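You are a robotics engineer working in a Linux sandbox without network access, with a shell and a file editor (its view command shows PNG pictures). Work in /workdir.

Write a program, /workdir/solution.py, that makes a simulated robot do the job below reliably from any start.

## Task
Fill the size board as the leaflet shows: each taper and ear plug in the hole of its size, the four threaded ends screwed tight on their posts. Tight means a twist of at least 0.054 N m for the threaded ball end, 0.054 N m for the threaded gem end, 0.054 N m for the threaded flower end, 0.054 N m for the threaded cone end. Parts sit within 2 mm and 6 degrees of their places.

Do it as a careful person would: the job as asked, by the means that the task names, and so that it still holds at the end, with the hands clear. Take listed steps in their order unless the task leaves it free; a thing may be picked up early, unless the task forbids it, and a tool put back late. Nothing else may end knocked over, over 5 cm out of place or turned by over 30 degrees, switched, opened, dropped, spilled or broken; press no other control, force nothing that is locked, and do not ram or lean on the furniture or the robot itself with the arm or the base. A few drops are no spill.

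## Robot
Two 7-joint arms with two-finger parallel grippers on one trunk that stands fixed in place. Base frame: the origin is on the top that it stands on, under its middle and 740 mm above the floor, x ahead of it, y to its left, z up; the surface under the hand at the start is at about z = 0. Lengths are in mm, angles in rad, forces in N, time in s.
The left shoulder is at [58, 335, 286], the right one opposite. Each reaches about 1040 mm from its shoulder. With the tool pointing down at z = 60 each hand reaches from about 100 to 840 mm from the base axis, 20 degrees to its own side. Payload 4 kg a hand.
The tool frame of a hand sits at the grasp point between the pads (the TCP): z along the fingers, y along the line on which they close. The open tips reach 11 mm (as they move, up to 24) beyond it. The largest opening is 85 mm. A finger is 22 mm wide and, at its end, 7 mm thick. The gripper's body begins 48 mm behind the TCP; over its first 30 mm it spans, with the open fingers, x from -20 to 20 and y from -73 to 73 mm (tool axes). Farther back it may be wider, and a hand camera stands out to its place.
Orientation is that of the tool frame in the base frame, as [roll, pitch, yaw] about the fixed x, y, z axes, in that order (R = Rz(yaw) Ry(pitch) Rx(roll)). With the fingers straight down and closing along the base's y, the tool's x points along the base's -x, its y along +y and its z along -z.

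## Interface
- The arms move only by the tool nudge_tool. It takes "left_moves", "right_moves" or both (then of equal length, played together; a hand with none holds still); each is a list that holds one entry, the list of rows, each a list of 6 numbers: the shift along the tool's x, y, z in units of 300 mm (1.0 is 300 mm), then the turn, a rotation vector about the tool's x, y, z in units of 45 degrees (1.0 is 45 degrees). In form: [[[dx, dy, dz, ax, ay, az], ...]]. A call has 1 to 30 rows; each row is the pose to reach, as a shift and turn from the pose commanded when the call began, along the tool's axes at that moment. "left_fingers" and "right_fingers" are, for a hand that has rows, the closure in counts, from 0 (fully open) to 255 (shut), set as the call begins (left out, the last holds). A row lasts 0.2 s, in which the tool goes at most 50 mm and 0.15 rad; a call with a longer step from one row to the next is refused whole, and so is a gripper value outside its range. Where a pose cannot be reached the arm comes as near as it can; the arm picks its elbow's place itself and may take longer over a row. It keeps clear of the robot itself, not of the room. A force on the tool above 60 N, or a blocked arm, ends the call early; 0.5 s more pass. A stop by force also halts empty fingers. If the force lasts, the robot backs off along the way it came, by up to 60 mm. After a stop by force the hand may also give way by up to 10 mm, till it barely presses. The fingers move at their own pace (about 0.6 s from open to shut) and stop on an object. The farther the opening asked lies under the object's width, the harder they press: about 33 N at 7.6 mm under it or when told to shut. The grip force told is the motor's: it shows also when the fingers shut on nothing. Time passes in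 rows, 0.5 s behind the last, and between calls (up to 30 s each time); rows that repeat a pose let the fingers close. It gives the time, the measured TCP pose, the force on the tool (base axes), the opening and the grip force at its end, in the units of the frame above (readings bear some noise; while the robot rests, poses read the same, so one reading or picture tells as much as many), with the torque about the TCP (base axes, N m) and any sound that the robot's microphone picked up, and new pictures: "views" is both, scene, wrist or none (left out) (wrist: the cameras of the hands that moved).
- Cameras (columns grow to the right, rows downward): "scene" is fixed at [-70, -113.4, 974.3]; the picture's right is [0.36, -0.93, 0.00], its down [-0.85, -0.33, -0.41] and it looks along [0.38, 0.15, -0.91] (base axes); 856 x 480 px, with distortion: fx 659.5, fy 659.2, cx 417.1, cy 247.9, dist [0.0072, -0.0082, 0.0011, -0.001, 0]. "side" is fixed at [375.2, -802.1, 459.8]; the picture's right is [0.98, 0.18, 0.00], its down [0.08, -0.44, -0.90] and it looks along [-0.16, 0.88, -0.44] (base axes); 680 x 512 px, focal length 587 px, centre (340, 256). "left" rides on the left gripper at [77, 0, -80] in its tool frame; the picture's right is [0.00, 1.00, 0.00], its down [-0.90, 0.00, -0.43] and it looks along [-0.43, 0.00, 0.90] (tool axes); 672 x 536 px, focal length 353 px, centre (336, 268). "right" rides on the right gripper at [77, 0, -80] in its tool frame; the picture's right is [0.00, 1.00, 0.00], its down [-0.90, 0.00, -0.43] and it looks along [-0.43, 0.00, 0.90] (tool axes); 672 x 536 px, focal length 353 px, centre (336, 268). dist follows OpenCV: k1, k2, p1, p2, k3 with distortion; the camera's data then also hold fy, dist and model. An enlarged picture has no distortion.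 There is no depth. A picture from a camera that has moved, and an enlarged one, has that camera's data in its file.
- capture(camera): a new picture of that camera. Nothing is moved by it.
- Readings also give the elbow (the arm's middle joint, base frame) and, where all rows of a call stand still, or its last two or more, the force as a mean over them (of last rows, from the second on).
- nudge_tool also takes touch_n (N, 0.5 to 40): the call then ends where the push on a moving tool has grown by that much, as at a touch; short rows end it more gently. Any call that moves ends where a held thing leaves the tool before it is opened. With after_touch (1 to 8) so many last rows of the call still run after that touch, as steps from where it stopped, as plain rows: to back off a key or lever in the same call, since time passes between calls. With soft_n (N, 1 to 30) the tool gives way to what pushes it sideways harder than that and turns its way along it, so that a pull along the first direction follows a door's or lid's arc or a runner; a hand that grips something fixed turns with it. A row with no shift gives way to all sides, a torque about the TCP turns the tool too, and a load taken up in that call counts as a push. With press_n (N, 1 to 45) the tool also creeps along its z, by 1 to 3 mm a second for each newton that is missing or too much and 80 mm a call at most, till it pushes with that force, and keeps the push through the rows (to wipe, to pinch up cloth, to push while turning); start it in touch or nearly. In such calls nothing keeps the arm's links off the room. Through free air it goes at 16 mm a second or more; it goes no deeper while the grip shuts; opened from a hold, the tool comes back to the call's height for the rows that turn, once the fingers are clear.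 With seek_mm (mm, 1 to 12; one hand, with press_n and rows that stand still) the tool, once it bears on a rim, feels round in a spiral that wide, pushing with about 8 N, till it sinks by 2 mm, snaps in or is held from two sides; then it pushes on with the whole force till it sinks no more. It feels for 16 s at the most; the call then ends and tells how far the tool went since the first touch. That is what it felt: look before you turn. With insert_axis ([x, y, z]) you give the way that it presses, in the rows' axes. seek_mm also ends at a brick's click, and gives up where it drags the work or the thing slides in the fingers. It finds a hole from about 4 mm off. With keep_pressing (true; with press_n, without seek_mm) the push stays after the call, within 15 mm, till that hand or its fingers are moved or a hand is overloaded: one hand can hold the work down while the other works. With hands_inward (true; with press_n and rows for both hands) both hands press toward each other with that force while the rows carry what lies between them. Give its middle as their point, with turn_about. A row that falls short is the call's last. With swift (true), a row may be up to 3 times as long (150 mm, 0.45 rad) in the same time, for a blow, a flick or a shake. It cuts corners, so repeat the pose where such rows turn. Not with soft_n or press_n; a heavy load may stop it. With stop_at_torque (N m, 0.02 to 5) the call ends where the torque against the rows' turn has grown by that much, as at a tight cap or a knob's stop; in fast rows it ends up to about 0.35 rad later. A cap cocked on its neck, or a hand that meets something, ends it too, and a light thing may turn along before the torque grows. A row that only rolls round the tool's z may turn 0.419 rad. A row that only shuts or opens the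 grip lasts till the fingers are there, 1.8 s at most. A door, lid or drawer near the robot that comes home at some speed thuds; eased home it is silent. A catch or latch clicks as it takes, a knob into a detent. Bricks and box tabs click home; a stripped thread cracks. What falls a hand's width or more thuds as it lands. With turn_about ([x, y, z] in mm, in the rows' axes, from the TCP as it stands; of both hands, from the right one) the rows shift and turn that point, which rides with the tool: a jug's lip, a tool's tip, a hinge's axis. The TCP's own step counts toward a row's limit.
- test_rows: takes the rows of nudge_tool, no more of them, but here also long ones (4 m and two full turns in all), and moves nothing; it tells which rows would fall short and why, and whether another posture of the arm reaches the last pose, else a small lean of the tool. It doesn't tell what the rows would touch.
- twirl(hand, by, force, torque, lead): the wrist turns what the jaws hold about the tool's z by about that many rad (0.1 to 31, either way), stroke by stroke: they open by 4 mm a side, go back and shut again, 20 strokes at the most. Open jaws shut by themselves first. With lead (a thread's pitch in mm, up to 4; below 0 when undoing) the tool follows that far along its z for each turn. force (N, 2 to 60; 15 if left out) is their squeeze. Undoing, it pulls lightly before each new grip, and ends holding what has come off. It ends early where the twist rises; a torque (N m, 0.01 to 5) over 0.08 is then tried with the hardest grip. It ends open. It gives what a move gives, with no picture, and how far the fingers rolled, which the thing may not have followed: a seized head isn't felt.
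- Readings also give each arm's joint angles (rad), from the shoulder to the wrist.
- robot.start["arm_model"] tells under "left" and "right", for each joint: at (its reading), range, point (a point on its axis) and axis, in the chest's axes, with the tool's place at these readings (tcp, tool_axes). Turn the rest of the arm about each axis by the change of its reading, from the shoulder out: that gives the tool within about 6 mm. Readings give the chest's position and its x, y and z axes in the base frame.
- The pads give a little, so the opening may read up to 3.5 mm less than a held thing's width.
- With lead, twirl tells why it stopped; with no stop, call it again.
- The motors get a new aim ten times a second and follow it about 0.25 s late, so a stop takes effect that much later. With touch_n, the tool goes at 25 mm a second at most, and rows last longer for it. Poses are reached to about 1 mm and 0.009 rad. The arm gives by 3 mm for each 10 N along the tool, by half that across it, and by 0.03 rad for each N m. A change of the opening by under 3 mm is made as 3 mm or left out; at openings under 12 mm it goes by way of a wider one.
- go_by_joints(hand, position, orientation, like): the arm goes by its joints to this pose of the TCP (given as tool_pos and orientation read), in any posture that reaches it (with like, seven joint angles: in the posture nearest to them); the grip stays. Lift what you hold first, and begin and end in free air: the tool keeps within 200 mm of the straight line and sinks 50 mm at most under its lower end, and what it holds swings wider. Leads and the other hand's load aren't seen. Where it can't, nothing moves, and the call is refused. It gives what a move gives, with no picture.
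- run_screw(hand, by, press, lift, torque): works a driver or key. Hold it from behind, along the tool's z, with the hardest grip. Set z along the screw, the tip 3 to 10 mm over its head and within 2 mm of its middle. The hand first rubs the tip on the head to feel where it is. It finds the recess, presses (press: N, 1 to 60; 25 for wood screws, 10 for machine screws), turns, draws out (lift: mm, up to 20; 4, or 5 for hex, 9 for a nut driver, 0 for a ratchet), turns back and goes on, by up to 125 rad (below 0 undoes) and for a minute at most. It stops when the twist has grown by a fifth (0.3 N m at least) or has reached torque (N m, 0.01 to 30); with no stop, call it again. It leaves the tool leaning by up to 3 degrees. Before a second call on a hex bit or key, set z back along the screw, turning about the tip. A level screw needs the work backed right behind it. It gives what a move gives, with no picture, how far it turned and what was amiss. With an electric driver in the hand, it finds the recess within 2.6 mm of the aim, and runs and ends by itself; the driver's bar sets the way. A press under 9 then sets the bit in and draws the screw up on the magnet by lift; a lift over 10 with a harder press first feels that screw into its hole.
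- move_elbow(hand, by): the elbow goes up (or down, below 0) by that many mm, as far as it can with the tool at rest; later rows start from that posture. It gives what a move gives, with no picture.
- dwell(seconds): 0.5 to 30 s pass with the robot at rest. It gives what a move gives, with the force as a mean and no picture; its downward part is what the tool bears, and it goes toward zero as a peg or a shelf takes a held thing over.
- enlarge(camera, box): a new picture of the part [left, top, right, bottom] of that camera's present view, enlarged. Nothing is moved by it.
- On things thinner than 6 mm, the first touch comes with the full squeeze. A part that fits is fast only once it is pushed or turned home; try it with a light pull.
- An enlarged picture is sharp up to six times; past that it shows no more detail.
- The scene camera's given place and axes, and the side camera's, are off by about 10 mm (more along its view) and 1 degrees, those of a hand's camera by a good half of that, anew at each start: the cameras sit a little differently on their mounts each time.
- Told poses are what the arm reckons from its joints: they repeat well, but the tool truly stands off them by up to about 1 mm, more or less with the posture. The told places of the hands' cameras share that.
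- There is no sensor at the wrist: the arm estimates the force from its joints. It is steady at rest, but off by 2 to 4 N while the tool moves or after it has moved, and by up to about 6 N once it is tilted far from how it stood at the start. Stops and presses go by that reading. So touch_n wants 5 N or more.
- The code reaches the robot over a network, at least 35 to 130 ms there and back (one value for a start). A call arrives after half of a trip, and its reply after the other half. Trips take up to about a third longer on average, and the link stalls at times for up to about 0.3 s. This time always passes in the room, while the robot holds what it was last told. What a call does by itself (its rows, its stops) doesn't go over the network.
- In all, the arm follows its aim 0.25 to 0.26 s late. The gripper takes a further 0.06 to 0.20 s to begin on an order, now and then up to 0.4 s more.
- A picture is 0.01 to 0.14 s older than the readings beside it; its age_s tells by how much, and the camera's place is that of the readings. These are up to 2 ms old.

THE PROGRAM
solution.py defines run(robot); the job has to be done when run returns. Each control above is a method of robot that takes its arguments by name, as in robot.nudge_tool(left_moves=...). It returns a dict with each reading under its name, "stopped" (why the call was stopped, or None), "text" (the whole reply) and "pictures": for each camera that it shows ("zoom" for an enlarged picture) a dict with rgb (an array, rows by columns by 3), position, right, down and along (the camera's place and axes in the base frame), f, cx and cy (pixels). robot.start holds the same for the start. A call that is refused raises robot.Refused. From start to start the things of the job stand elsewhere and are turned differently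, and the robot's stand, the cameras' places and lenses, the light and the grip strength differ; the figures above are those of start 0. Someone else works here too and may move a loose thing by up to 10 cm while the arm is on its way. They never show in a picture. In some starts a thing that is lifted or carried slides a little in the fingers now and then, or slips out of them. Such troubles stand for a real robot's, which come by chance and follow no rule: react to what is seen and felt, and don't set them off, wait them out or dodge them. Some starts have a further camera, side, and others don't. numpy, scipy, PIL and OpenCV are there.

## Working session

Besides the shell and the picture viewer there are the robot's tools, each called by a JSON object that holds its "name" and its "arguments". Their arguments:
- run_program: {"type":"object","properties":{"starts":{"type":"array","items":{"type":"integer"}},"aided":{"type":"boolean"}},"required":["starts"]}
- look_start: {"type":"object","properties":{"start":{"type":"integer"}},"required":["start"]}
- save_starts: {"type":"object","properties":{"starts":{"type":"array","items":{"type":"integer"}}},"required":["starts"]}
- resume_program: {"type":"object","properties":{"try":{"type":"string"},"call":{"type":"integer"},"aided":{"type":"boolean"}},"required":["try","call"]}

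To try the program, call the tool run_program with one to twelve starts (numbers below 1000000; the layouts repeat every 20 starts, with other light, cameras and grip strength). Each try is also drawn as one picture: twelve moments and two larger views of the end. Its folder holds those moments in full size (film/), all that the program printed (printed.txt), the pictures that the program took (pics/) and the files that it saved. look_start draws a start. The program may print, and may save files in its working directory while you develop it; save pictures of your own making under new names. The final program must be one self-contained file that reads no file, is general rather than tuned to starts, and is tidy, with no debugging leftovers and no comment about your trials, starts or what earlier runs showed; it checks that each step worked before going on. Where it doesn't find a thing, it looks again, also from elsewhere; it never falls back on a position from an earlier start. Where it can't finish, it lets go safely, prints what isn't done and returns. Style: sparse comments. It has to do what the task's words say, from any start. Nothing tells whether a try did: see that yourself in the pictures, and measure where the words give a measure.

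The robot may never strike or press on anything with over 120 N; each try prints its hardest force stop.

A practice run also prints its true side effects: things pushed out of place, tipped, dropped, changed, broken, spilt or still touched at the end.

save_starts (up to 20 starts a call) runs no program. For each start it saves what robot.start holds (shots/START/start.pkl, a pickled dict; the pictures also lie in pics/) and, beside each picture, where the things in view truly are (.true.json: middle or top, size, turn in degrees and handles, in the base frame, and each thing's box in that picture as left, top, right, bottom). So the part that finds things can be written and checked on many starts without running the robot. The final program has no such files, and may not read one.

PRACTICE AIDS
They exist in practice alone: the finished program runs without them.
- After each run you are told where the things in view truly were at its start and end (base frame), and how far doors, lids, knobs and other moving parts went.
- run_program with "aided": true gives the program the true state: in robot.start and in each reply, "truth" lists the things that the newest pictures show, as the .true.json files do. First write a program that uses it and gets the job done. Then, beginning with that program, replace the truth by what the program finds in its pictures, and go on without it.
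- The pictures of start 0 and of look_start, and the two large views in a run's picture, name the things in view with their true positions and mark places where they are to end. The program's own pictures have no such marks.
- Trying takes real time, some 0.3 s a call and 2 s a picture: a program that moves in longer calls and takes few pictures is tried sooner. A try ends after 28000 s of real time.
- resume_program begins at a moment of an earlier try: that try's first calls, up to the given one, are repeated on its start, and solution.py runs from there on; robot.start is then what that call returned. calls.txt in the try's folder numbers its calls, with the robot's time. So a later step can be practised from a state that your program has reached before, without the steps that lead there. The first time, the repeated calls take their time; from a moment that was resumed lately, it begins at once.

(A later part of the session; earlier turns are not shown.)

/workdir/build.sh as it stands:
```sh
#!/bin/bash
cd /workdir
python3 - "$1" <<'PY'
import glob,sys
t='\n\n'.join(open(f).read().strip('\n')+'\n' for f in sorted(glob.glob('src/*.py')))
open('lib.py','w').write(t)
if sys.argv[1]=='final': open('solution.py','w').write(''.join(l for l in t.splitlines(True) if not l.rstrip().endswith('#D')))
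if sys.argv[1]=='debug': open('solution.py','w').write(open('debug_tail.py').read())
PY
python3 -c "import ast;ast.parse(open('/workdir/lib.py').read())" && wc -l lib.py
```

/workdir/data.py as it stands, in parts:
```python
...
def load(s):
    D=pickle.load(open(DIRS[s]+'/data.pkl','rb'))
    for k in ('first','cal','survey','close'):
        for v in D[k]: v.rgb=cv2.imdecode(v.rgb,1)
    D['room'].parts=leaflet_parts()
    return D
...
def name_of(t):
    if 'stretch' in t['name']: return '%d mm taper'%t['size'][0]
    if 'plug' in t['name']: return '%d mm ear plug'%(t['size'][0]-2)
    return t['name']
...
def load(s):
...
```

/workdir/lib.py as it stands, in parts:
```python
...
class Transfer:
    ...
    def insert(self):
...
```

```bash
cd /workdir && cat src/60_find.py debug_tail.py
```

```text
# ---------------------------------------------------------------- finding and measuring a part

PIXELS_PER_MM = 3.0
DIRECTIONS = 8
CREDIBLE = 0.38  # the score from which a match counts
Sighting = namedtuple("Sighting", "score pose floor")


def hull_outline(pixels, points, spacing):
    """Evenly spaced points on the outline of a convex cloud, their outward normals, and the outline's sides."""
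    corners = cv2.convexHull(pixels.astype(np.float32), returnPoints=False)[:, 0]
    corners = np.r_[corners, corners[0]]
    sides = np.diff(pixels[corners], axis=0)
    normals = unit(sides[:, ::-1] * [1, -1])
    run = np.r_[0, np.cumsum(norm(sides))]
    at = np.linspace(0, run[-1], int(run[-1] / spacing) + 3, endpoint=False)
    side = np.searchsorted(run, at, "right") - 1
    share = ((at - run[side]) / np.maximum(np.diff(run), 1e-9)[side])[:, None]
    spots = points[corners[side]] * (1 - share) + points[corners[side + 1]] * share
    return spots, normals[side], (normals, (normals * pixels[corners[:-1]]).sum(1))


def outside_by(hulls, pixels):
    gaps = [(pixels @ normals.T - levels).max(-1) for _, _, (normals, levels) in hulls]
    return np.min(gaps + [np.full(len(pixels), np.inf)], 0)


class PartSight:
    """The surroundings of a part in one view, made ready to match the part's outline and colour."""

    def __init__(self, view, part, point, held=False):
        self.part = part
        self.view = view.patch(point, part.height + 50, PIXELS_PER_MM)
        self.centre, self.clear = self.view.centre, self.view.shown | held
        self.colour = self.view.likeness(part.colour)
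        tones = self.view.smooth(0.8) / 255
        shade = cv2.GaussianBlur(tones.mean(-1), (0, 0), 2.5)[..., None] + 0.3 * view.level
        self.image = np.dstack([tones ** 1.6 / view.level ** 1.6, 0.25 * self.colour])
        dx, dy = (np.dstack([cv2.Sobel(tones, cv2.CV_32F, *d) / shade, cv2.Sobel(0.25 * self.colour, cv2.CV_32F, *d)])
                  for d in ((1, 0), (0, 1)))
        slopes = np.array([norm(c * dx + s * dy) for c, s, _ in circle(2 * DIRECTIONS)[:DIRECTIONS]], np.float32)
        across = np.maximum(slopes - 0.6 * np.roll(slopes, DIRECTIONS // 2, 0) - 0.05, 0)
        grow = cv2.getStructuringElement(cv2.MORPH_ELLIPSE, (2 * int(part.ragged * PIXELS_PER_MM) + 1,) * 2)
        edges = [cv2.dilate(a / (a + 0.2), grow) for a in across]
        self.maps = np.where(self.clear, edges + [self.colour], 0.25).astype(np.float32)

    def outline(self, pose, floor):
        """The part's visible edges (points, normals, raggedness), and pixels that should and shouldn't have its colour."""
        part, view = self.part, self.view
        hulls = [hull_outline(view.project(pose.apply(cloud)), cloud, PIXELS_PER_MM) for cloud in part.clouds]
        eye = pose.inverse().apply(view.eye.p)[2]
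        edges, inner, outer = [], [], []
        for k, (spots, ways, _) in enumerate(hulls):
            low, high = part.pieces[k][[0, -1], 0]
            nearer = [hull for j, hull in enumerate(hulls) if j > k and eye > high or j < k and eye < low]
            alike = [hull for j, hull in enumerate(hulls) if j != k and j in part.painted and k in part.painted]
            pixels, shown = view.project(pose.apply(spots)), pose.apply(spots)[:, 2] > floor - 1
            seam = (outside_by(alike, pixels) < -0.5) & (np.abs(spots[:, 2] - part.pieces[1][0, 0]) < 1)
            ragged = part.ragged * (k == 1)
            edges.append(np.c_[spots, ways, np.full(len(spots), ragged)][shown & ~seam & (outside_by(nearer, pixels) > -0.5)])
            middle = view.project(pose.apply(spots * [0, 0, 1]))
            inside = np.vstack([(middle + t * (pixels - middle))[shown][::2] for t in (0.35, 0.75)])
            (inner if k in part.painted else outer).append(inside[outside_by(nearer, inside) > 0])
            if k in part.painted:
                ring = (pixels + (1.2 + ragged) * PIXELS_PER_MM * ways)[shown]
                outer.append(ring[outside_by(alike, ring) > PIXELS_PER_MM])
        edges = np.vstack(edges)
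        return edges[:, :3], edges[:, 3:5], edges[:, 5], np.vstack(inner), np.vstack(outer)

    def scores(self, pose, floor, reach=0):
        """How well the part in this pose matches, for each shift in the picture up to reach pixels."""
        points, normals, _, inner, outer = self.outline(pose, floor)
        channels = np.rint(np.arctan2(normals[:, 1], normals[:, 0]) / np.pi * DIRECTIONS).astype(int) % DIRECTIONS
        windows = np.lib.stride_tricks.sliding_window_view(self.maps, (2 * reach + 1,) * 2, (1, 2))

        def mean(channel, pixels):
            x, y = np.clip(np.rint(pixels).astype(int) - reach, 0, windows.shape[1] - 1).T
            return windows[channel, y, x].sum(0) / max(len(x), 8)

        colour = mean(DIRECTIONS, inner) - mean(DIRECTIONS, outer)
        return np.sqrt(mean(channels, self.view.project(pose.apply(points))) * np.maximum(colour, 0))

    def slip(self, by):
        """Allows for an error of the camera's place, in mm along the picture's axes."""
        self.view.centre = self.centre + PIXELS_PER_MM * by

    def search(self, pose, floor, reach):
        """The best score within reach mm in the picture, and the shift to it in pixels."""
        self.slip(0)
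        reach = int(reach * PIXELS_PER_MM)
        _, score, _, at = cv2.minMaxLoc(cv2.GaussianBlur(self.scores(pose, floor, reach), (3, 3), 0))
        return score, np.array(at) - reach

    def match(self, pose, floor, reach, plane=EZ):
        """Shifts the pose within a plane to where it matches best."""
        score, shift = self.search(pose, floor, reach)
        middle, eye = pose.apply(self.part.middle), self.view.eye.p
        ray = self.view.ray(self.view.project(middle) + shift)
        return Sighting(score, pose.shifted(eye + ray * ((middle - eye) @ plane) / (ray @ plane) - middle), floor)

    def measure(self, pose, floor, reach):
        points, normals, ragged = self.outline(pose, floor)[:3]
        pixels = self.view.project(pose.apply(points))
        offsets, strength = edge_offsets(self.image, pixels, normals, (reach + ragged) * PIXELS_PER_MM)
        found = self.view.within(pixels, self.clear) & (strength > 0.02)
        self.points, self.normals = points[found], normals[found]
        self.pixels = (pixels + offsets[:, None] * normals)[found]
        self.weights = (np.sqrt(np.abs(strength) / (np.abs(strength) + 0.08)) / (1 + 3 * ragged))[found]

    def misses(self, pose):
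        gaps = ((self.view.project(pose.apply(self.points)) - self.pixels) * self.normals).sum(1)
        return self.weights * gaps / PIXELS_PER_MM


def fit_part(sights, pose, floor, leeway, axes=np.eye(3), slack=0.0):
    """Refines a pose. leeway: how far it may shift (mm) and turn (degrees) along axes; slack: how far views may differ."""
    part = sights[0].part
    middle = pose.apply(part.middle)
    slips = [sight.search(pose, floor, slack)[1] / PIXELS_PER_MM for sight in sights] if slack else []
    x, leeway = np.r_[np.zeros(6), np.ravel(slips)], np.r_[leeway, [0.7] * 2 * len(slips)]

    def unpack(x):
        for sight, by in zip(sights, x[6:].reshape(-1, 2)):
            sight.slip(by)
        frame = from_rotvec(axes @ x[3:6] * DEG) @ pose.R
        return Pose(middle + axes @ x[:3] - frame @ part.middle, frame)

    def misses(x):
        fitted = unpack(x)
        return np.concatenate([sight.misses(fitted) for sight in sights] + [np.repeat(0.2 * x / leeway, 6)])

    for reach in (1.6, 1.0, 0.7):
        for sight in sights:
            sight.measure(unpack(x), floor, reach)
        x = least_squares(misses, x, loss="soft_l1", f_scale=0.2, x_scale=np.minimum(leeway, 3), max_nfev=6).x
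    fitted = unpack(x)
    score = np.mean([sight.scores(fitted, floor)[0, 0] for sight in sights])
    return Sighting(score - 0.03 * np.sum(x[6:] ** 2) / len(sights), fitted, floor)


def colour_spots(view, part, room, near=None):
    """The middles of the blobs in the picture that have the part's colour and about its size."""
    likeness = view.likeness(part.colour) * view.clear(room.leaflet_solids() + room.screens(part))
    scale = view.scale(view.on_level(view.size / 2, 10))
    _, labels, stats, middles = cv2.connectedComponentsWithStats(
        (cv2.GaussianBlur(likeness, (0, 0), 1.5 * scale) > 0.35).astype(np.uint8))
    area = stats[1:, cv2.CC_STAT_AREA] / scale ** 2
    spots = [middles[1 + k] for k in np.argsort(-area) if 40 < area[k] < 5 * part.height * part.radius + 400]
    places = [view.on_level(spot, 10) for spot in spots]
    return [spot for spot, place in zip(spots, places)
            if room.on_table(place) and (near is None or norm(view.project(near) - spot) < 25 * scale)][:4]


def resting_poses(view, part, room, spot):
    """The ways in which the part could rest, given that it shows at this pixel, with the floor round it."""
    seat = room.seat(part)
    if norm(view.on_level(spot, seat.apply(part.middle)[2]) - seat.apply(part.middle)) < 12:
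        yield [(seat, float(room.floor(seat.p)))]
    is_long = part.family == "taper"
    if is_long:
        place = view.on_level(spot, room.floor(view.on_level(spot, 25)) + part.radius)
        yield [room.settle(part, place, h) for h in np.arange(0, 360, 10) * DEG]
    for floor in sorted({0, PAD[2], RACK[2], *(step[2] for step in BOARD_STEPS)}):
        sunk = [(SUNK[floor], 0)] if floor in SUNK else []
        for level, tilt in [(floor, tilt) for tilt in part.rests[:1 if is_long else None]] + sunk:
            rise = part.resting(np.zeros(3), tilt, 0).apply(part.middle)[2]
            place = view.on_level(spot, level + rise) - rise * EZ
            if floor in room.floor(place + 7 * np.vstack([circle(8), EZ])):
                headings = np.arange(0, 360, 360 if abs(np.sin(tilt)) < 0.1 else 15) * DEG
                yield [(part.resting(place, tilt, h), floor) for h in headings]


def guesses(view, part, room, spot):
    """The resting poses that may explain a blob in one view."""
    sight = PartSight(view, part, view.on_level(spot, room.floor(view.on_level(spot, 15)) + part.height / 3))
    matches = []
    for poses in resting_poses(view, part, room, spot):
        found = sorted((sight.match(pose, floor, 4 + part.height / 8) for pose, floor in poses), key=lambda m: -m.score)
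        for _ in range(3):
            matches += found[:1]
            found = [m for m in found if m.pose.axis @ found[0].pose.axis < 0.8]
    least = max([0.3] + [m.score - 0.2 for m in matches])
    return [m for m in matches if m.score > least]


class Witnesses:
    """Judges poses of a part by the views that show them best."""

    def __init__(self, views, part, room):
        self.views, self.part, self.room, self.sights = views, part, room, {}

    def of(self, pose):
        middle = pose.apply(self.part.middle)
        around = middle + self.part.radius * circle(6)
        seeing = [view for view in self.views if view.within(view.project(around), view.shown).all()]
        cell = tuple(np.rint(middle / 12))
        for view in sorted(seeing, key=lambda v: -v.scale(middle))[:3]:
            if (view, cell) not in self.sights:
                self.sights[view, cell] = PartSight(view, self.part, middle)
            yield self.sights[view, cell]

    def glance(self, guess):
        scores = [sight.search(guess.pose, guess.floor, 4)[0] for sight in self.of(guess.pose)]
        return np.mean(scores or [0]) - self.room.doubt(self.part, guess.pose, guess.floor)

    def judge(self, guess):
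        sights = list(self.of(guess.pose))
        wobble = 0.1 if abs(guess.pose.p[2] - guess.floor) < 0.1 else 0.7
        fit = fit_part(sights, guess.pose, guess.floor, [30, 30, 0.2, wobble, wobble, 30], slack=4)
        if len(sights) > 1 and self.room.uneven(self.part, guess.pose):  # it may lean on a step or in a hole
            free = guess
            for _ in range(2):
                free = fit_part(sights, free.pose, guess.floor, [30, 30, 10, 30, 30, 30], slack=6)
            fit = free if free.score > fit.score + 0.06 else fit
        return fit._replace(score=fit.score - self.room.doubt(self.part, fit.pose, fit.floor) - 0.1 * (len(sights) == 1))


def find_part(views, part, room, near=None):
    """The sightings of a part, one for each place where its colour shows, best first."""
    witnesses, found = Witnesses(views, part, room), []
    for view in views:
        for spot in colour_spots(view, part, room, near):
            ray = unit(view.ray(spot))
            known = [norm(np.cross(ray, s.pose.apply(part.middle) - view.eye.p)) < 12 for s in found]
            if sum(known) < 2:
                ranked = sorted(((witnesses.glance(g), g) for g in guesses(view, part, room, spot)), key=lambda r: -r[0])
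                fits = [witnesses.judge(g) for score, g in ranked[:3] if score > max(0.3, ranked[0][0] - 0.1)]
                found += sorted(fits, key=lambda fit: -fit.score)[:1]
    sightings = []
    for fit in sorted(found, key=lambda fit: -fit.score):
        if not any(overlap(part, fit.pose, part, s.pose) for s in sightings):
            sightings.append(fit)
    return sightings


def overlap(part, pose, other, other_pose):
    return clearance(other.solids(other_pose), pose.apply(part.spheres()[:, :3])).min() < part.radius / 3


def take_stock(views, parts, room):
    """Gives each of these parts the place in the views that suits all best, or none."""
    sightings = [(s, k) for k, part in enumerate(parts) for s in find_part(views, part, room) if s.score > CREDIBLE]
    places, chosen = [], {}
    for sighting, k in sorted(sightings, key=lambda pair: -pair[0].score):
        same = [j for j, (pose, i) in enumerate(places) if overlap(parts[k], sighting.pose, parts[i], pose)]
        if not same:
            places.append((sighting.pose, k))
        chosen.setdefault((k, same[0] if same else len(places) - 1), sighting)
    scores = np.zeros((len(parts), len(places) + len(parts)))
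    for pair, sighting in chosen.items():
        scores[pair] = sighting.score - CREDIBLE
    for pair in zip(*linear_sum_assignment(scores, maximize=True)):
        _, parts[pair[0]].pose, parts[pair[0]].floor = chosen.get(pair, (0, None, 0))
import sys, builtins, time, gzip, pickle, os, traceback
sys.path.insert(0, "/workdir")
import lib
def _print(*a, file=None, **k):
    if file is not None: return builtins.print(*a, file=file, **k)
    for name in ("log.txt", "trace.txt"):
        with open(name, "a") as f: builtins.print(*a, file=f, **k)
    if not str(a[0]).startswith((" ", "calib", "PART")): builtins.print(*a, **k)
n = [0]
def dump(tag, *objects):
    n[0] += 1
    with gzip.open(f"dump_{n[0]:03d}_{tag}.pkl", "wb", compresslevel=1) as f: pickle.dump(objects, f)
    _print("  dump", n[0], tag)
lib.print, lib.dump = _print, dump
def run(robot):
    t = time.time(); c = time.process_time()
    try: lib.run(robot)
    except Exception: _print("CRASH", traceback.format_exc()[-900:])
    _print("END real", round(time.time() - t), "cpu", round(time.process_time() - c))

if os.path.exists("/workdir/DROP"):
    import numpy as np
    _insert, _dropped, _rng = lib.Transfer.insert, set(), [None]
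    _lift = lib.Transfer.lift
    def lift(self):
        self.origin = self.foot.copy(); _lift(self)
    def insert(self):
        if _rng[0] is None: _rng[0] = np.random.default_rng(int(abs(self.origin[0] * 1000)))
        rng, arm = _rng[0], self.arm
        if self.part.name in _dropped or rng.random() > float(open("/workdir/DROP").read()): return _insert(self)
        _dropped.add(self.part.name)
        if rng.random() < 0.7: self.scout.go(self.plan.put)
        else: arm.slide(arm.aim.shifted(max(100 - self.foot[2], 0) * lib.EZ))
        way = lib.unit(rng.normal(0, 1, 3) * [1, 1, 0])
        arm.slide(arm.aim.shifted(-way * rng.uniform(0, 40) + 10 * lib.EZ))
        _print("DROP", self.part.name, self.foot.round())
        shift = arm.aim.R.T @ way * 45 / 300
        arm.nudge([np.r_[shift * k / 3, 0, 0, 0] for k in (1, 2, 3)], **{arm.hand + "_fingers": 90}); arm.aim = arm.pose
        arm.fingers(0)
        raise lib.Setback("dropped for practice")
    lib.Transfer.insert, lib.Transfer.lift = insert, lift
```

```bash
cd /workdir && rm -f DROP && ls runs | tail -12 && for s in 4 5 6 7; do d=$(ls -d runs/*_start$s | tail -1); echo == $d; grep -n -E "fell short|REFUSED|left the tool|didn't get hold|crack" $d/log.txt | cut -c1-330; done
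```

```text
011_start7
011_start8
012_start0
013_start0
014_start0
014_start1
014_start2
014_start3
015_start4
015_start5
015_start6
015_start7
== runs/015_start4
563:1424.0 nudge_tool right {} [207.4, -29.4, 155.4] [-3.141, 0.0, 2.423] F [-2.4, -0.7, 1.7] w 0.0 heard: thud | stopped in row 5 (right hand): the held thing left the tool; the commanded pose is now the measured one
642:1690.8 go_by_joints right {} [321.1, -116.6, 167.3] [-3.14, -0.002, 1.623] F [-1.3, 0.0, 1.4] w 0.0 heard: thud | stopped (right hand): the held thing left the tool; the commanded pose is now the measured one
646:SETBACK stopped (right hand): the held thing left the tool; the commanded pose is now the measured one
1450:3157.0 go_by_joints right {} [345.6, 122.6, 113.4] [-2.997, -0.305, -0.827] F [-0.5, 0.2, 0.0] w 0.0 stopped (right hand): the held thing left the tool; the commanded pose is now the measured one
1454:SETBACK stopped (right hand): the held thing left the tool; the commanded pose is now the measured one
== runs/015_start5
375:SETBACK the arm fell short
485:SETBACK the arm fell short
1272:REFUSED it found no way there; nothing moved
1337:2688.7 go_by_joints right {} [437.0, -207.3, 147.9] [3.14, -0.002, 0.705] F [1.3, -0.6, -3.1] w 0.0 stopped (right hand): the held thing left the tool; the commanded pose is now the measured one
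1341:SETBACK stopped (right hand): the held thing left the tool; the commanded pose is now the measured one
1450:2984.8 go_by_joints right {} [398.0, -338.1, 168.3] [-2.984, 0.56, 1.565] F [0.7, 2.1, -0.9] w 0.0 stopped (right hand): the held thing left the tool; the commanded pose is now the measured one
1454:SETBACK stopped (right hand): the held thing left the tool; the commanded pose is now the measured one
== runs/015_start6
445:1051.7 go_by_joints left {} [136.4, -93.9, 63.3] [3.138, 0.26, -0.522] F [-0.5, -1.3, 1.4] w 0.0 stopped (left hand): the held thing left the tool; the commanded pose is now the measured one
449:SETBACK stopped (left hand): the held thing left the tool; the commanded pose is now the measured one
821:1822.4 nudge_tool left {} [128.8, -120.9, 68.2] [3.141, -0.003, 2.297] F [-1.2, -0.9, -0.5] w 0.0 stopped in row 4 (left hand): the held thing left the tool; the commanded pose is now the measured one
825:SETBACK stopped in row 4 (left hand): the held thing left the tool; the commanded pose is now the measured one
1356:3080.6 go_by_joints left {} [129.4, -123.2, 186.9] [2.701, -0.415, -2.623] F [-0.3, -0.8, -1.0] w 0.0 heard: thud | stopped (left hand): the held thing left the tool; the commanded pose is now the measured one
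1360:SETBACK stopped (left hand): the held thing left the tool; the commanded pose is now the measured one
== runs/015_start7
141:SETBACK the arm fell short
2291:REFUSED it found no way there; nothing moved
2293:REFUSED it found no way there; nothing moved
2416:SETBACK the fingers didn't get hold of the threaded cone end
2441:5630.8 nudge_tool right {} [95.9, -186.0, 29.3] [3.138, 0.871, 2.779] F [1.3, -1.9, 1.3] w 0.0 stopped in row 2 (right hand): the held thing left the tool; the commanded pose is now the measured one
2445:SETBACK stopped in row 2 (right hand): the held thing left the tool; the commanded pose is now the measured one
3267:6972.7 nudge_tool right {} [388.1, -280.4, 60.0] [3.14, -0.351, -1.057] F [1.6, 0.4, 1.2] w 0.0 stopped in row 4 (right hand): the held thing left the tool; the commanded pose is now the measured one
3271:SETBACK stopped in row 4 (right hand): the held thing left the tool; the commanded pose is now the measured one
```

```bash
cd /workdir && for s in 4 5 6 7; do d=$(ls -d runs/*_start$s | tail -1); echo == $d; grep -E "^  twirl" $d/trace.txt | cut -c1-150; done
```

```text
== runs/015_start4
  twirl 17.104 6 [ 0.3  0.3 25.7] None
  twirl 1.239 3 [-0.  -0.2 25.9] the twist at the wrist rose to the torque asked for
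  twirl 0.035 2 [-0.  -0.2 25.9] the twist at the wrist rose to the torque asked for
  twirl 16.93 6 [-0.7 -0.3 27. ] None
  twirl 1.658 3 [-1.1 -0.  27.4] the twist at the wrist rose to the torque asked for
  twirl 0.035 2 [-0.7  0.2 27.2] the twist at the wrist rose to the torque asked for
  twirl 17.453 6 [ 0.9  0.8 26.4] None
  twirl 1.239 3 [ 1.8 -0.1 25.8] the twist at the wrist rose to the torque asked for
  twirl 0.035 2 [ 1.8 -0.2 25.8] the twist at the wrist rose to the torque asked for
  twirl 15.882 6 [ 0.3 -0.3 26.4] None
  twirl 2.496 3 [-0.3 -0.5 25.7] the twist at the wrist rose to the torque asked for
  twirl 0.035 2 [-0.3 -0.6 25.5] the twist at the wrist rose to the torque asked for
  twirl 0.035 2 [-0.4  2.1 26.5] the twist at the wrist rose to the torque asked for
  twirl 0.017 2 [-0.3  2.4 26.4] the twist at the wrist rose to the torque asked for
== runs/015_start5
  twirl 16.755 6 [ 0.4 -0.5 26. ] None
  twirl 1.676 3 [ 0.9 -0.4 26.2] the twist at the wrist rose to the torque asked for
  twirl 0.035 2 [ 1.1 -0.4 26.3] the twist at the wrist rose to the torque asked for
  twirl 15.533 6 [ 1.8  0.5 24.6] None
  twirl 3.159 4 [ 1.4  0.6 23.9] the twist at the wrist rose to the torque asked for
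  twirl 0.035 2 [ 1.3  0.6 23.8] the twist at the wrist rose to the torque asked for
  twirl 16.581 6 [-0.7 -1.1 27.4] None
  twirl 2.077 3 [-1.1 -1.  26.4] the twist at the wrist rose to the torque asked for
  twirl 0.035 2 [-1.5 -0.8 26.2] the twist at the wrist rose to the torque asked for
  twirl 17.453 6 [-0.3 -0.3 26.9] None
  twirl 1.239 3 [ 0.2 -0.  26.6] the twist at the wrist rose to the torque asked for
  twirl 0.035 2 [ 0.1 -0.  26.4] the twist at the wrist rose to the torque asked for
== runs/015_start6
  twirl 16.93 6 [-0.9  1.2 28.1] None
  twirl 1.239 3 [-1.2  0.7 28.5] the twist at the wrist rose to the torque asked for
  twirl 0.035 2 [-1.2  0.7 28.2] the twist at the wrist rose to the torque asked for
  twirl 17.977 6 [-1.2  0.9 26.1] None
  twirl 0.541 3 [-1.1  1.1 26.2] the twist at the wrist rose to the torque asked for
  twirl 0.035 2 [-0.8  1.  26.2] the twist at the wrist rose to the torque asked for
  twirl 17.104 6 [-0.1  0.3 27. ] None
  twirl 1.257 3 [-0.3  0.1 27.2] the twist at the wrist rose to the torque asked for
  twirl 0.035 2 [-0.6  0.1 27. ] the twist at the wrist rose to the torque asked for
  twirl 16.755 6 [-0.1  1.4 26.9] None
  twirl 1.868 3 [-0.1  0.8 27. ] the twist at the wrist rose to the torque asked for
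  twirl 0.035 2 [-0.   0.6 27.1] the twist at the wrist rose to the torque asked for
== runs/015_start7
  twirl 16.755 6 [-0.7  0.8 24.7] None
  twirl 1.257 3 [-1.3  1.3 26. ] the twist at the wrist rose to the torque asked for
  twirl 0.035 2 [-1.6  1.1 25.9] the twist at the wrist rose to the torque asked for
  twirl 15.01 6 [ 1.   0.1 25.9] None
  twirl 4.014 4 [ 1.   0.2 25.2] the twist at the wrist rose to the torque asked for
  twirl 0.035 2 [ 0.9  0.2 25.1] the twist at the wrist rose to the torque asked for
  twirl 15.184 6 [-0.6 -0.2 26.8] None
  twirl 3.368 4 [ 0.8 -0.8 26.6] the twist at the wrist rose to the torque asked for
  twirl 0.035 2 [ 0.6 -0.9 26.4] the twist at the wrist rose to the torque asked for
```

```bash
cd /workdir && sed -n 360,376p runs/015_start5/log.txt | cut -c1-260; echo; sed -n 472,486p runs/015_start5/log.txt | cut -c1-260; echo; sed -n 128,142p runs/015_start7/log.txt | cut -c1-260
```

```text
781.1 dwell right {'seconds': 0.5} [355.0, 111.8, 145.3] [3.142, 0.0, -1.576] F [0.2, 1.3, -1.8] w 13.6 
  board 1.0 [0.5 0.2 0. ]
  held [0.81, 0.81] [ 0.2 -0.1  0. ] [0.1 0.1 0. ] w 13.6
782.3 nudge_tool right {} [354.9, 112.0, 139.9] [3.142, -0.002, -1.576] F [0.6, 0.6, -1.1] w 13.6 
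785.3 nudge_tool right {'touch_n': 12} [355.1, 111.5, 85.0] [3.142, -0.002, -1.576] F [0.0, -0.6, -0.6] w 13.6 
786.4 dwell right {'seconds': 0.5} [355.2, 111.6, 85.5] [3.142, 0.0, -1.576] F [0.3, -0.6, -0.7] w 13.6 
  board 1.0 [ 0.1 -0.1  0. ]
  held [0.79, 0.79] [ 0.  -0.1  0. ] [0.  0.1 0. ] w 13.6
787.7 nudge_tool right {'touch_n': 12} [355.3, 111.9, 77.2] [3.142, 0.0, -1.576] F [0.3, 0.6, -0.1] w 13.6 
790.5 nudge_tool right {'touch_n': 6} [355.1, 111.6, 59.2] [3.142, 0.0, -1.576] F [0.9, 0.7, 0.5] w 13.6 
  touch [-0.1 -0.1 -0.2] [0.9 0.7 0.5]
792.2 nudge_tool right {'press_n': 8} [355.3, 112.0, 59.1] [3.142, -0.002, -1.576] F [-0.6, -1.3, 7.1] w 13.6 
  press [ 0.1  0.2 -0.3] [-0.6 -1.3  7.1]
794.0 nudge_tool right {'right_fingers': 187} [355.1, 111.8, 59.2] [3.142, -0.002, -1.576] F [0.3, 1.0, -2.2] w 22.4 
796.2 nudge_tool right {} [355.3, 112.1, 125.6] [3.142, -0.002, -1.576] F [-1.8, -0.7, -3.3] w 22.4 
SETBACK the arm fell short
PART 14 mm taper 796

  held [0.75, 0.75] [ 0.1 -0.3  0. ] [ 0.2 -0.   0. ] w 17.9
945.1 nudge_tool right {} [355.8, 27.8, 139.4] [3.141, -0.011, -1.576] F [1.7, 0.3, -2.9] w 17.9 
948.1 nudge_tool right {'touch_n': 12} [354.6, 27.4, 84.7] [3.141, -0.011, -1.576] F [1.0, 0.5, -0.1] w 17.9 
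949.2 dwell right {'seconds': 0.5} [354.7, 27.6, 85.0] [3.141, -0.011, -1.576] F [1.0, 0.6, -0.2] w 17.9 
  board 0.99 [ 0.1 -0.   0. ]
  held [0.74, 0.74] [-0.   0.2  0. ] [-0.   0.2  0. ] w 17.9
950.5 nudge_tool right {'touch_n': 12} [355.0, 27.6, 76.9] [-3.141, -0.004, -1.576] F [0.9, -0.7, -2.2] w 17.9 
953.5 nudge_tool right {'touch_n': 6} [355.5, 27.5, 59.1] [-3.141, -0.002, -1.576] F [-0.7, -1.6, 2.1] w 17.9 
  touch [ 0.2  0.3 -0. ] [-0.7 -1.6  2.1]
955.3 nudge_tool right {'press_n': 8} [355.7, 27.5, 59.1] [-3.141, -0.002, -1.576] F [-1.3, -2.8, 6.8] w 17.9 
  press [ 0.4  0.3 -0. ] [-1.3 -2.8  6.8]
957.1 nudge_tool right {'right_fingers': 175} [355.5, 27.4, 59.1] [-3.141, -0.004, -1.576] F [0.1, -0.9, -2.1] w 26.4 
959.2 nudge_tool right {} [355.1, 27.5, 132.7] [-3.141, -0.004, -1.576] F [1.0, 0.9, -1.3] w 26.4 
SETBACK the arm fell short
PART 18 mm taper 959

408.9 nudge_tool right {'touch_n': 12} [305.5, 153.8, 84.9] [-3.136, 0.005, -1.573] F [-0.6, -1.3, -0.2] w 11.5 
409.9 dwell right {'seconds': 0.5} [305.6, 154.0, 85.2] [-3.136, 0.005, -1.573] F [-0.7, -1.4, 0.1] w 11.5 
  board 1.0 [ 0.2 -0.1  0. ]
  held [0.75, 0.75] [0.7 0.  0. ] [ 0.  -0.8  0. ] w 11.5
411.2 nudge_tool right {'touch_n': 12} [305.1, 155.3, 76.8] [-3.134, -0.009, -1.573] F [-0.4, -1.1, 0.3] w 11.5 
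412.7 nudge_tool right {'touch_n': 6} [305.4, 155.0, 74.3] [-3.134, -0.009, -1.573] F [-0.1, -1.3, 0.5] w 11.5 stopped in row 5 (right hand): the force on the tool changed by as much as was asked; the commanded pose now lies on the row's line, as far along as 
  touch [-0.5 -0.  15.4] [-0.1 -1.3  0.5]
414.5 nudge_tool right {'press_n': 8} [305.5, 155.0, 69.2] [-3.134, -0.011, -1.573] F [-0.2, -0.6, -0.2] w 11.5 
  press [-0.4 -0.1 10.3] [-0.2 -0.6 -0.2]
432.1 nudge_tool right {'press_n': 8, 'seek_mm': 3} [305.4, 155.3, 58.6] [-3.133, -0.012, -1.602] F [1.8, -5.3, 9.0] w 11.5 the right tool went since the first touch: [-0.3, 0.9, -1.9]
  seek [-0.5  0.1 -0.3] None
434.0 nudge_tool right {'right_fingers': 193} [305.4, 155.2, 58.7] [-3.133, -0.012, -1.602] F [-0.4, -0.6, -0.3] w 20.8 
436.8 nudge_tool right {} [303.1, 157.3, 121.8] [-3.135, -0.005, -1.579] F [-0.6, 0.0, 0.7] w 20.8 
SETBACK the arm fell short
PART 12 mm taper 437
```

```bash
cd /workdir && sed -n 545,566p runs/015_start4/log.txt | cut -c1-220; echo; sed -n 628,646p runs/015_start4/log.txt | cut -c1-220;  echo; sed -n 1430,1454p runs/015_start4/log.txt | cut -c1-220
```

```text
1395.5 dwell right {'seconds': 0.5} [225.1, -26.7, 158.4] [-3.138, 0.348, -0.784] F [0.0, 1.1, 3.0] w 26.4 
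1403.1 go_by_joints right {} [144.5, -2.9, 158.4] [-3.14, 0.345, -3.14] F [-1.7, -2.0, 2.1] w 26.4 
1404.2 dwell right {'seconds': 0.5} [144.4, -3.0, 158.5] [3.142, 0.345, 3.142] F [-1.9, -2.0, 2.2] w 26.4 
  seen 0.81 [189.    1.3  38.8] 0 0
  plan right board angle 0 pitch 0 open 34 cost 1.7 [ 355. -164.  145.]
1406.6 nudge_tool right {'right_fingers': 154} [144.4, -3.0, 158.4] [-3.14, 0.345, 3.142] F [-1.9, -2.0, 2.2] w 33.3 
1408.9 go_by_joints right {} [189.1, 0.9, 126.9] [-3.141, 0.0, 2.423] F [-1.5, -0.2, 0.5] w 33.3 
1410.0 dwell right {'seconds': 0.5} [188.8, 0.9, 126.8] [-3.141, 0.0, 2.423] F [-1.4, 0.0, 0.6] w 33.3 
  near 0.68 [-0.9  0.4 -0. ]
1411.2 nudge_tool right {} [187.8, 1.7, 121.7] [-3.141, 0.0, 2.423] F [-0.8, -0.7, 0.7] w 33.3 
1415.0 nudge_tool right {'touch_n': 10} [188.0, 1.6, 45.1] [-3.141, 0.002, 2.423] F [-1.2, -0.2, 0.6] w 33.3 
1416.7 nudge_tool right {'right_fingers': 255} [188.0, 1.6, 45.2] [-3.141, 0.0, 2.423] F [-1.4, 0.0, 0.7] w 20.1 
  grip 20.1 19.8 [-0.1 -0.1  0.2]
1417.7 nudge_tool right {} [188.0, 1.8, 49.0] [-3.141, 0.0, 2.423] F [-0.9, 1.2, 0.5] w 20.1 
1419.0 nudge_tool right {} [187.9, 1.8, 79.2] [-3.141, 0.0, 2.423] F [-0.6, 1.0, 1.5] w 20.1 
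1420.2 dwell right {'seconds': 0.5} [187.9, 1.7, 79.2] [-3.141, 0.0, 2.423] F [-0.6, 0.9, 1.3] w 20.1 
  held [0.65, 0.65] [-1.1 -0.2  0. ] [-0.   0.5  0. ] w 20.1
1422.4 nudge_tool right {} [188.3, 1.2, 145.5] [-3.141, 0.0, 2.423] F [-0.4, -1.3, 1.1] w 20.1 
1424.0 nudge_tool right {} [207.4, -29.4, 155.4] [-3.141, 0.0, 2.423] F [-2.4, -0.7, 1.7] w 0.0 heard: thud | stopped in row 5 (right hand): the held thing left the tool; the commanded pose is now the measured one
DROP 20 mm taper [208. -30. 110.]
1425.2 nudge_tool right {'right_fingers': 90} [183.4, 9.1, 155.6] [-3.141, 0.002, 2.421] F [-2.2, 0.4, 2.7] w 54.9 
1427.0 nudge_tool right {'right_fingers': 255} [183.4, 9.3, 155.8] [-3.141, 0.0, 2.423] F [-1.8, 0.3, 2.3] w 0.0 

  plan right board angle 0 pitch 0 open 34 cost 2.1 [ 355. -164.  145.]
1670.6 nudge_tool right {'right_fingers': 154} [164.7, -16.4, 159.1] [3.142, 0.351, 2.751] F [-1.7, -1.0, 0.2] w 33.9 
1674.4 go_by_joints right {} [208.9, -30.3, 126.5] [-3.141, -0.004, 3.04] F [-1.6, -0.2, 1.2] w 33.9 
1675.5 dwell right {'seconds': 0.5} [208.6, -30.0, 126.7] [-3.141, -0.004, 3.04] F [-1.5, 0.5, 1.8] w 33.9 
  near 0.68 [-0.3 -0.5 -0. ]
1676.7 nudge_tool right {} [208.2, -30.9, 122.0] [-3.141, -0.004, 3.04] F [-1.6, 0.2, 0.6] w 33.9 
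1680.6 nudge_tool right {'touch_n': 10} [207.5, -30.8, 44.4] [-3.141, -0.004, 3.04] F [0.1, 0.1, 2.3] w 33.9 
1682.0 nudge_tool right {'right_fingers': 255} [207.5, -30.8, 44.5] [-3.141, -0.004, 3.04] F [0.3, 0.1, 2.2] w 20.1 
  grip 20.1 19.8 [-0.4 -0.1 -0.3]
1683.0 nudge_tool right {} [208.4, -30.9, 49.1] [-3.141, -0.004, 3.04] F [-1.5, 0.7, 0.6] w 20.1 
1684.4 nudge_tool right {} [208.1, -30.8, 79.3] [-3.141, -0.004, 3.04] F [-1.0, -0.1, 0.3] w 20.1 
1685.5 dwell right {'seconds': 0.5} [208.0, -31.0, 79.0] [-3.141, -0.004, 3.04] F [-1.0, -0.1, 0.5] w 20.1 
  held [0.64, 0.63] [-0.4  0.4 -0.3] [-0.4  0.2  0. ] w 20.1
1687.3 go_by_joints right {} [208.7, -31.3, 149.1] [3.14, -0.004, 3.04] F [-2.2, -0.1, 1.4] w 20.1 
1690.8 go_by_joints right {} [321.1, -116.6, 167.3] [-3.14, -0.002, 1.623] F [-1.3, 0.0, 1.4] w 0.0 heard: thud | stopped (right hand): the held thing left the tool; the commanded pose is now the measured one
1691.8 nudge_tool right {} [321.4, -116.3, 167.3] [-3.14, -0.002, 1.632] F [-1.1, -2.2, 1.3] w 0.0 
1693.4 nudge_tool right {'right_fingers': 169} [321.4, -116.3, 167.3] [-3.14, -0.002, 1.632] F [-1.0, -2.1, 1.4] w 28.8 
1694.4 nudge_tool right {} [321.0, -116.5, 177.4] [-3.14, -0.002, 1.632] F [-1.7, 1.1, 1.1] w 28.8 
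SETBACK stopped (right hand): the held thing left the tool; the commanded pose is now the measured one

3119.8 go_by_joints left {} [378.8, 191.1, 138.7] [3.142, 0.349, 1.18] F [-2.7, -3.3, 2.2] w 30.9 
3120.9 dwell left {'seconds': 0.5} [378.8, 190.9, 138.5] [3.142, 0.349, 1.178] F [-2.7, -3.4, 2.2] w 30.9 
  seen 0.62 [360.4 150.6   7.4] 88 0
  plan right standing angle 48 pitch 13 open 29 cost 17.0 [423. 258.  59.]
3123.8 nudge_tool right {'right_fingers': 168} [310.1, -499.7, 399.7] [3.136, 0.004, 3.14] F [0.0, 1.0, 0.2] w 29.1 
3135.5 go_by_joints left {} [310.1, 409.9, 400.4] [-3.141, 0.0, -2.702] F [-1.8, -3.6, 1.6] w 30.9 
3138.6 go_by_joints right {} [496.0, -280.0, 281.3] [-2.89, -0.435, -1.796] F [-2.4, -1.1, 0.6] w 29.1 
3141.8 go_by_joints right {} [325.0, 151.4, 125.5] [-3.141, -0.7, -0.03] F [-2.1, -1.0, -0.4] w 29.1 
3143.0 go_by_joints right {} [325.4, 151.5, 54.9] [-3.141, -0.7, -0.032] F [-2.3, 0.7, 0.1] w 29.1 
3144.1 dwell right {'seconds': 0.5} [325.6, 151.4, 55.5] [-3.14, -0.7, -0.032] F [-2.6, 1.1, 0.7] w 29.1 
  near 0.69 [-1.1 -0.9  0. ]
3145.3 nudge_tool right {} [327.1, 149.5, 51.3] [-3.14, -0.7, -0.016] F [-2.4, 0.7, 0.1] w 29.1 
3147.4 nudge_tool right {'touch_n': 10} [347.4, 149.1, 27.2] [-3.14, -0.7, -0.016] F [-2.1, 0.3, -0.1] w 29.1 
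3149.0 nudge_tool right {'right_fingers': 255} [347.4, 149.1, 27.1] [-3.14, -0.7, -0.014] F [-2.3, -0.1, -0.1] w 14.4 
  grip 14.4 15.0 [-0.3 -0.6 -0.3]
3150.0 nudge_tool right {} [347.5, 149.3, 31.7] [-3.141, -0.7, -0.016] F [-2.0, -0.1, -0.3] w 14.4 
3151.4 nudge_tool right {} [328.6, 149.5, 54.7] [-3.14, -0.7, -0.014] F [-3.3, 0.4, 0.5] w 14.4 
3152.5 dwell right {'seconds': 0.5} [328.7, 149.4, 54.4] [-3.141, -0.7, -0.014] F [-3.2, 0.4, 0.6] w 14.4 
  held [0.63, 0.62] [ 0.3 -0.1 -0.2] [ 0.1 -0.7 -0. ] w 14.4
3154.0 go_by_joints right {} [328.6, 149.9, 125.2] [-3.14, -0.698, -0.014] F [-3.0, -0.5, 0.0] w 14.4 
3157.0 go_by_joints right {} [345.6, 122.6, 113.4] [-2.997, -0.305, -0.827] F [-0.5, 0.2, 0.0] w 0.0 stopped (right hand): the held thing left the tool; the commanded pose is now the measured one
3158.2 nudge_tool right {} [345.4, 122.3, 126.8] [-2.997, -0.305, -0.827] F [-2.0, 1.4, 0.4] w 0.0 
3159.8 nudge_tool right {'right_fingers': 156} [345.4, 122.3, 126.7] [-2.997, -0.305, -0.827] F [-2.0, 1.5, 0.4] w 32.7 
3160.8 nudge_tool right {} [342.0, 123.5, 135.9] [-2.997, -0.305, -0.827] F [-1.1, 0.8, -0.3] w 32.7 
SETBACK stopped (right hand): the held thing left the tool; the commanded pose is now the measured one
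```

```bash
cd /workdir && cat data.py && cat tmp/t_held.py && grep -h "check" runs/015_start*/trace.txt | grep taper | sort | awk '{print}' | cut -c1-70 | tail -42; ls runs/015_start4 | head -30; ls runs/015_start4/pics | wc -l
```

```text
import sys,pickle,glob,time; sys.path.insert(0,'/workdir')
from lib import *
np.set_printoptions(precision=2,suppress=True,linewidth=170)
DIRS={int(d.split('start')[1]):d for d in glob.glob('/workdir/runs/010_start*')+glob.glob('/workdir/runs/011_start*')}
def load(s):
    D=pickle.load(open(DIRS[s]+'/data.pkl','rb'))
    for k in ('first','cal','survey','close'):
        for v in D[k]: v.rgb=cv2.imdecode(v.rgb,1)
    D['room'].parts=leaflet_parts()
    return D
def sh(p): return None if p is None else (p.p[:2].round(1).tolist(),round(float(np.degrees(np.arctan2(p.R[1,0],p.R[0,0]))),1))
def name_of(t):
    if 'stretch' in t['name']: return '%d mm taper'%t['size'][0]
    if 'plug' in t['name']: return '%d mm ear plug'%(t['size'][0]-2)
    return t['name']
def sheet(ims,cols,out='/workdir/tmp/m.png'):
    h=max(i.shape[0] for i in ims); w=max(i.shape[1] for i in ims); rows=-(-len(ims)//cols)
    M=np.zeros((rows*h,cols*w,3),np.uint8)
    for k,i in enumerate(ims): M[k//cols*h:k//cols*h+i.shape[0],k%cols*w:k%cols*w+i.shape[1]]=i
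    cv2.imwrite(out,M[...,::-1])
def recal(D):
    room=D['room']; S=[BoardSight(v,room.pending(),[]) for v in D['cal']]
    room.board,q=fit_board(S,room.board,5,[D['cal'][0].camera,D['cal'][-1].camera]); return D
_load=load
def load(s):
    import os
    f=f'/workdir/tmp/cal_{s}.pkl'; D=_load(s); cams=[D['cal'][0].camera,D['cal'][-1].camera]
    if not os.path.exists(f):
        assert 0; recal(D); pickle.dump((D['room'].board,[c.mount for c in cams]),open(f,'wb'))
    D['room'].board,m=pickle.load(open(f,'rb'))
    for c,k in zip(cams,m): c.mount=k
    for k in ('first','cal','survey','close'):
        for v in D[k]: v.shown=~v.covered(v.body+finger_solids(v.tool,v.width)); v.level=float(np.percentile(v.rgb.max(-1),70))/255
    for c in cams: c.white=np.median(np.vstack([BoardSight(v,[],[]).white(D['room'].board) for v in D['cal'] if v.camera is c]),0)
    return D
def crop(v,c,mm=40,px=130):
    u=v.project(np.array(c,float)); k=px/(mm*v.scale(np.array(c,float)))
    return cv2.warpAffine(v.rgb,np.array([[k,0,px/2-k*u[0]],[0,k,px/2-k*u[1]]]),(px,px),flags=cv2.INTER_LINEAR),k,u

def draw(v,c,part,sg,mm,px=132,txt=''):
    im,k,u=crop(v,c,mm,px)
    if sg:
        P=PartSight(v,part,sg.pose.apply(part.middle)).outline(sg.pose,sg.floor)[0]
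        for p in np.rint((v.project(sg.pose.apply(P))-u)*k+px/2).astype(int):
            if 0<=p.min() and p.max()<px: im[p[1],p[0]]=(0,255,255)
    cv2.putText(im,txt,(1,10),0,0.36,(255,255,255),1); return im
import sys,gzip,pickle; sys.path.insert(0,'/workdir')
import numpy as np, cv2, lib
from data import *
ims=[]
for f in sys.argv[1:]:
    view,part,pose=pickle.load(gzip.open(f))
    s=PartSight(view,part,pose.apply(part.middle),held=True)
    im=cv2.resize(s.view.rgb,None,fx=1.5,fy=1.5,interpolation=cv2.INTER_CUBIC)
    im=(255*(im/255.)**0.7).astype(np.uint8)
    P=s.outline(pose,-FAR)[0]
    for p in s.view.project(pose.apply(P)): cv2.circle(im,tuple(np.rint(1.5*p+0.25).astype(int)),0,(0,255,0),-1)
    m=len(im)//2; ims.append(im[m-110:m+110,m-110:m+110])
sheet(ims,6,'/workdir/tmp/o.png')
  check 20 mm taper 0.77 [-1.4 -1.  -0. ]
  check 20 mm taper 0.77 [-1.4 -3.1 -0. ]
  check 20 mm taper 0.78 [ 0.3 -2.3 -0. ]
  check 20 mm taper 0.78 [ 0.5 -3.3 -0. ]
  check 20 mm taper 0.78 [-0.5 -3.4 -0. ]
  check 20 mm taper 0.78 [-4.2  1.9 -0. ]
  check 20 mm taper 0.79 [ 0.1 -2.  -0. ]
  check 20 mm taper 0.79 [ 0.1 -3.1 -0. ]
  check 20 mm taper 0.8 [ 0.3 -2.3 -0. ]
  check 20 mm taper 0.8 [ 1.7  2.7 -0. ]
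  check 20 mm taper 0.8 [-3.  -0.1 -0. ]
  check 20 mm taper 0.8 [-3.1 -0.2 -0. ]
  check 20 mm taper 0.8 [-3.1 -0.2 -0. ]
  check 20 mm taper 0.8 [-3.6 -0.2 -0. ]
  check 20 mm taper 0.81 [ 0.5  3.1 -0. ]
  check 20 mm taper 0.81 [ 0.7  2.9 -0. ]
  check 20 mm taper 0.81 [ 1.2 -1.5 -0. ]
  check 20 mm taper 0.81 [ 1.4 -1.4 -0. ]
  check 20 mm taper 0.81 [ 1.5  2.  -0. ]
  check 20 mm taper 0.81 [ 1.5 -1.4 -0. ]
  check 20 mm taper 0.81 [ 1.6 -1.5 -0. ]
  check 20 mm taper 0.81 [ 1.8  1.8 -0. ]
  check 20 mm taper 0.81 [ 2.   2.1 -0. ]
  check 20 mm taper 0.81 [-2.7  1.2 -0. ]
  check 20 mm taper 0.82 [ 0.8  2.6 -0. ]
  check 20 mm taper 0.82 [ 1.  3. -0.]
  check 20 mm taper 0.82 [ 1.7  1.9 -0. ]
  check 20 mm taper 0.82 [ 1.8  2.  -0. ]
  check 20 mm taper 0.82 [-2.9  1.3 -0. ]
  check 20 mm taper 0.82 [-2.9 -0.2 -0. ]
  check 20 mm taper 0.82 [-3.1  1.4 -0. ]
  check 20 mm taper 0.82 [-3.2  0.1 -0. ]
  check 20 mm taper 0.83 [ 2.  2. -0.]
  check 20 mm taper 0.83 [ 2.1  2.2 -0. ]
  check 20 mm taper 0.83 [ 2.1  2.3 -0. ]
  check 20 mm taper 0.83 [-2.9  1.1 -0. ]
  check 20 mm taper 0.83 [-3.   0.6 -0. ]
  check 20 mm taper 0.83 [-3.   0.6 -0. ]
  check 20 mm taper 0.83 [-3.1  0.5 -0. ]
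  check 20 mm taper 0.83 [-3.5  1.3 -0. ]
  check 20 mm taper 0.84 [-2.8  3.5 -0. ]
  check 20 mm taper 0.85 [-3.1  1.4 -0. ]
calls.txt
dump_001_held.pkl
dump_002_held.pkl
dump_003_held.pkl
dump_004_held.pkl
dump_005_held.pkl
dump_006_board.pkl
dump_007_board.pkl
film
film.png
log.txt
pics
printed.txt
solution.py
trace.txt
1020
```

```bash
cd /workdir && ./build.sh && cat > tmp/t_prof.py <<'E'
import sys; sys.path.insert(0,'/workdir')
from data import *
for s in (0,1,2,3,4,5,6,7,8,13,14):
    D=load(s)
    print(s, len(D['close']), [(name_of(t)[:8], t.get('middle'), t['size']) for t in D['truth'] if 'stretch' in t['name'] and t['size'][0]>=18][:3])
    del D
E
python3 tmp/t_prof.py; grep -i stretch all_truth.txt | head -8
```

```text
1916 lib.py
0 14 [('18 mm ta', None, [18.0, 18.0, 75.0]), ('20 mm ta', None, [20.0, 20.0, 78.0])]
1 14 [('18 mm ta', None, [18.0, 18.0, 75.0]), ('20 mm ta', None, [20.0, 20.0, 78.0])]
2 14 [('18 mm ta', None, [18.0, 18.0, 75.0]), ('20 mm ta', None, [20.0, 20.0, 78.0])]
3 14 [('18 mm ta', None, [18.0, 18.0, 75.0]), ('20 mm ta', None, [20.0, 20.0, 78.0])]
4 14 [('18 mm ta', None, [18.0, 18.0, 75.0]), ('20 mm ta', None, [20.0, 20.0, 78.0])]
5 14 [('18 mm ta', None, [18.0, 18.0, 75.0]), ('20 mm ta', None, [20.0, 20.0, 78.0])]
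6 14 [('18 mm ta', None, [18.0, 18.0, 75.0]), ('20 mm ta', None, [20.0, 20.0, 78.0])]
7 14 [('18 mm ta', None, [18.0, 18.0, 75.0]), ('20 mm ta', None, [20.0, 20.0, 78.0])]
8 14 [('18 mm ta', None, [18.0, 18.0, 75.0]), ('20 mm ta', None, [20.0, 20.0, 78.0])]
13 14 [('18 mm ta', None, [18.0, 18.0, 75.0]), ('20 mm ta', None, [20.0, 20.0, 78.0])]
14 14 [('18 mm ta', None, [18.0, 18.0, 75.0]), ('20 mm ta', None, [20.0, 20.0, 78.0])]
```

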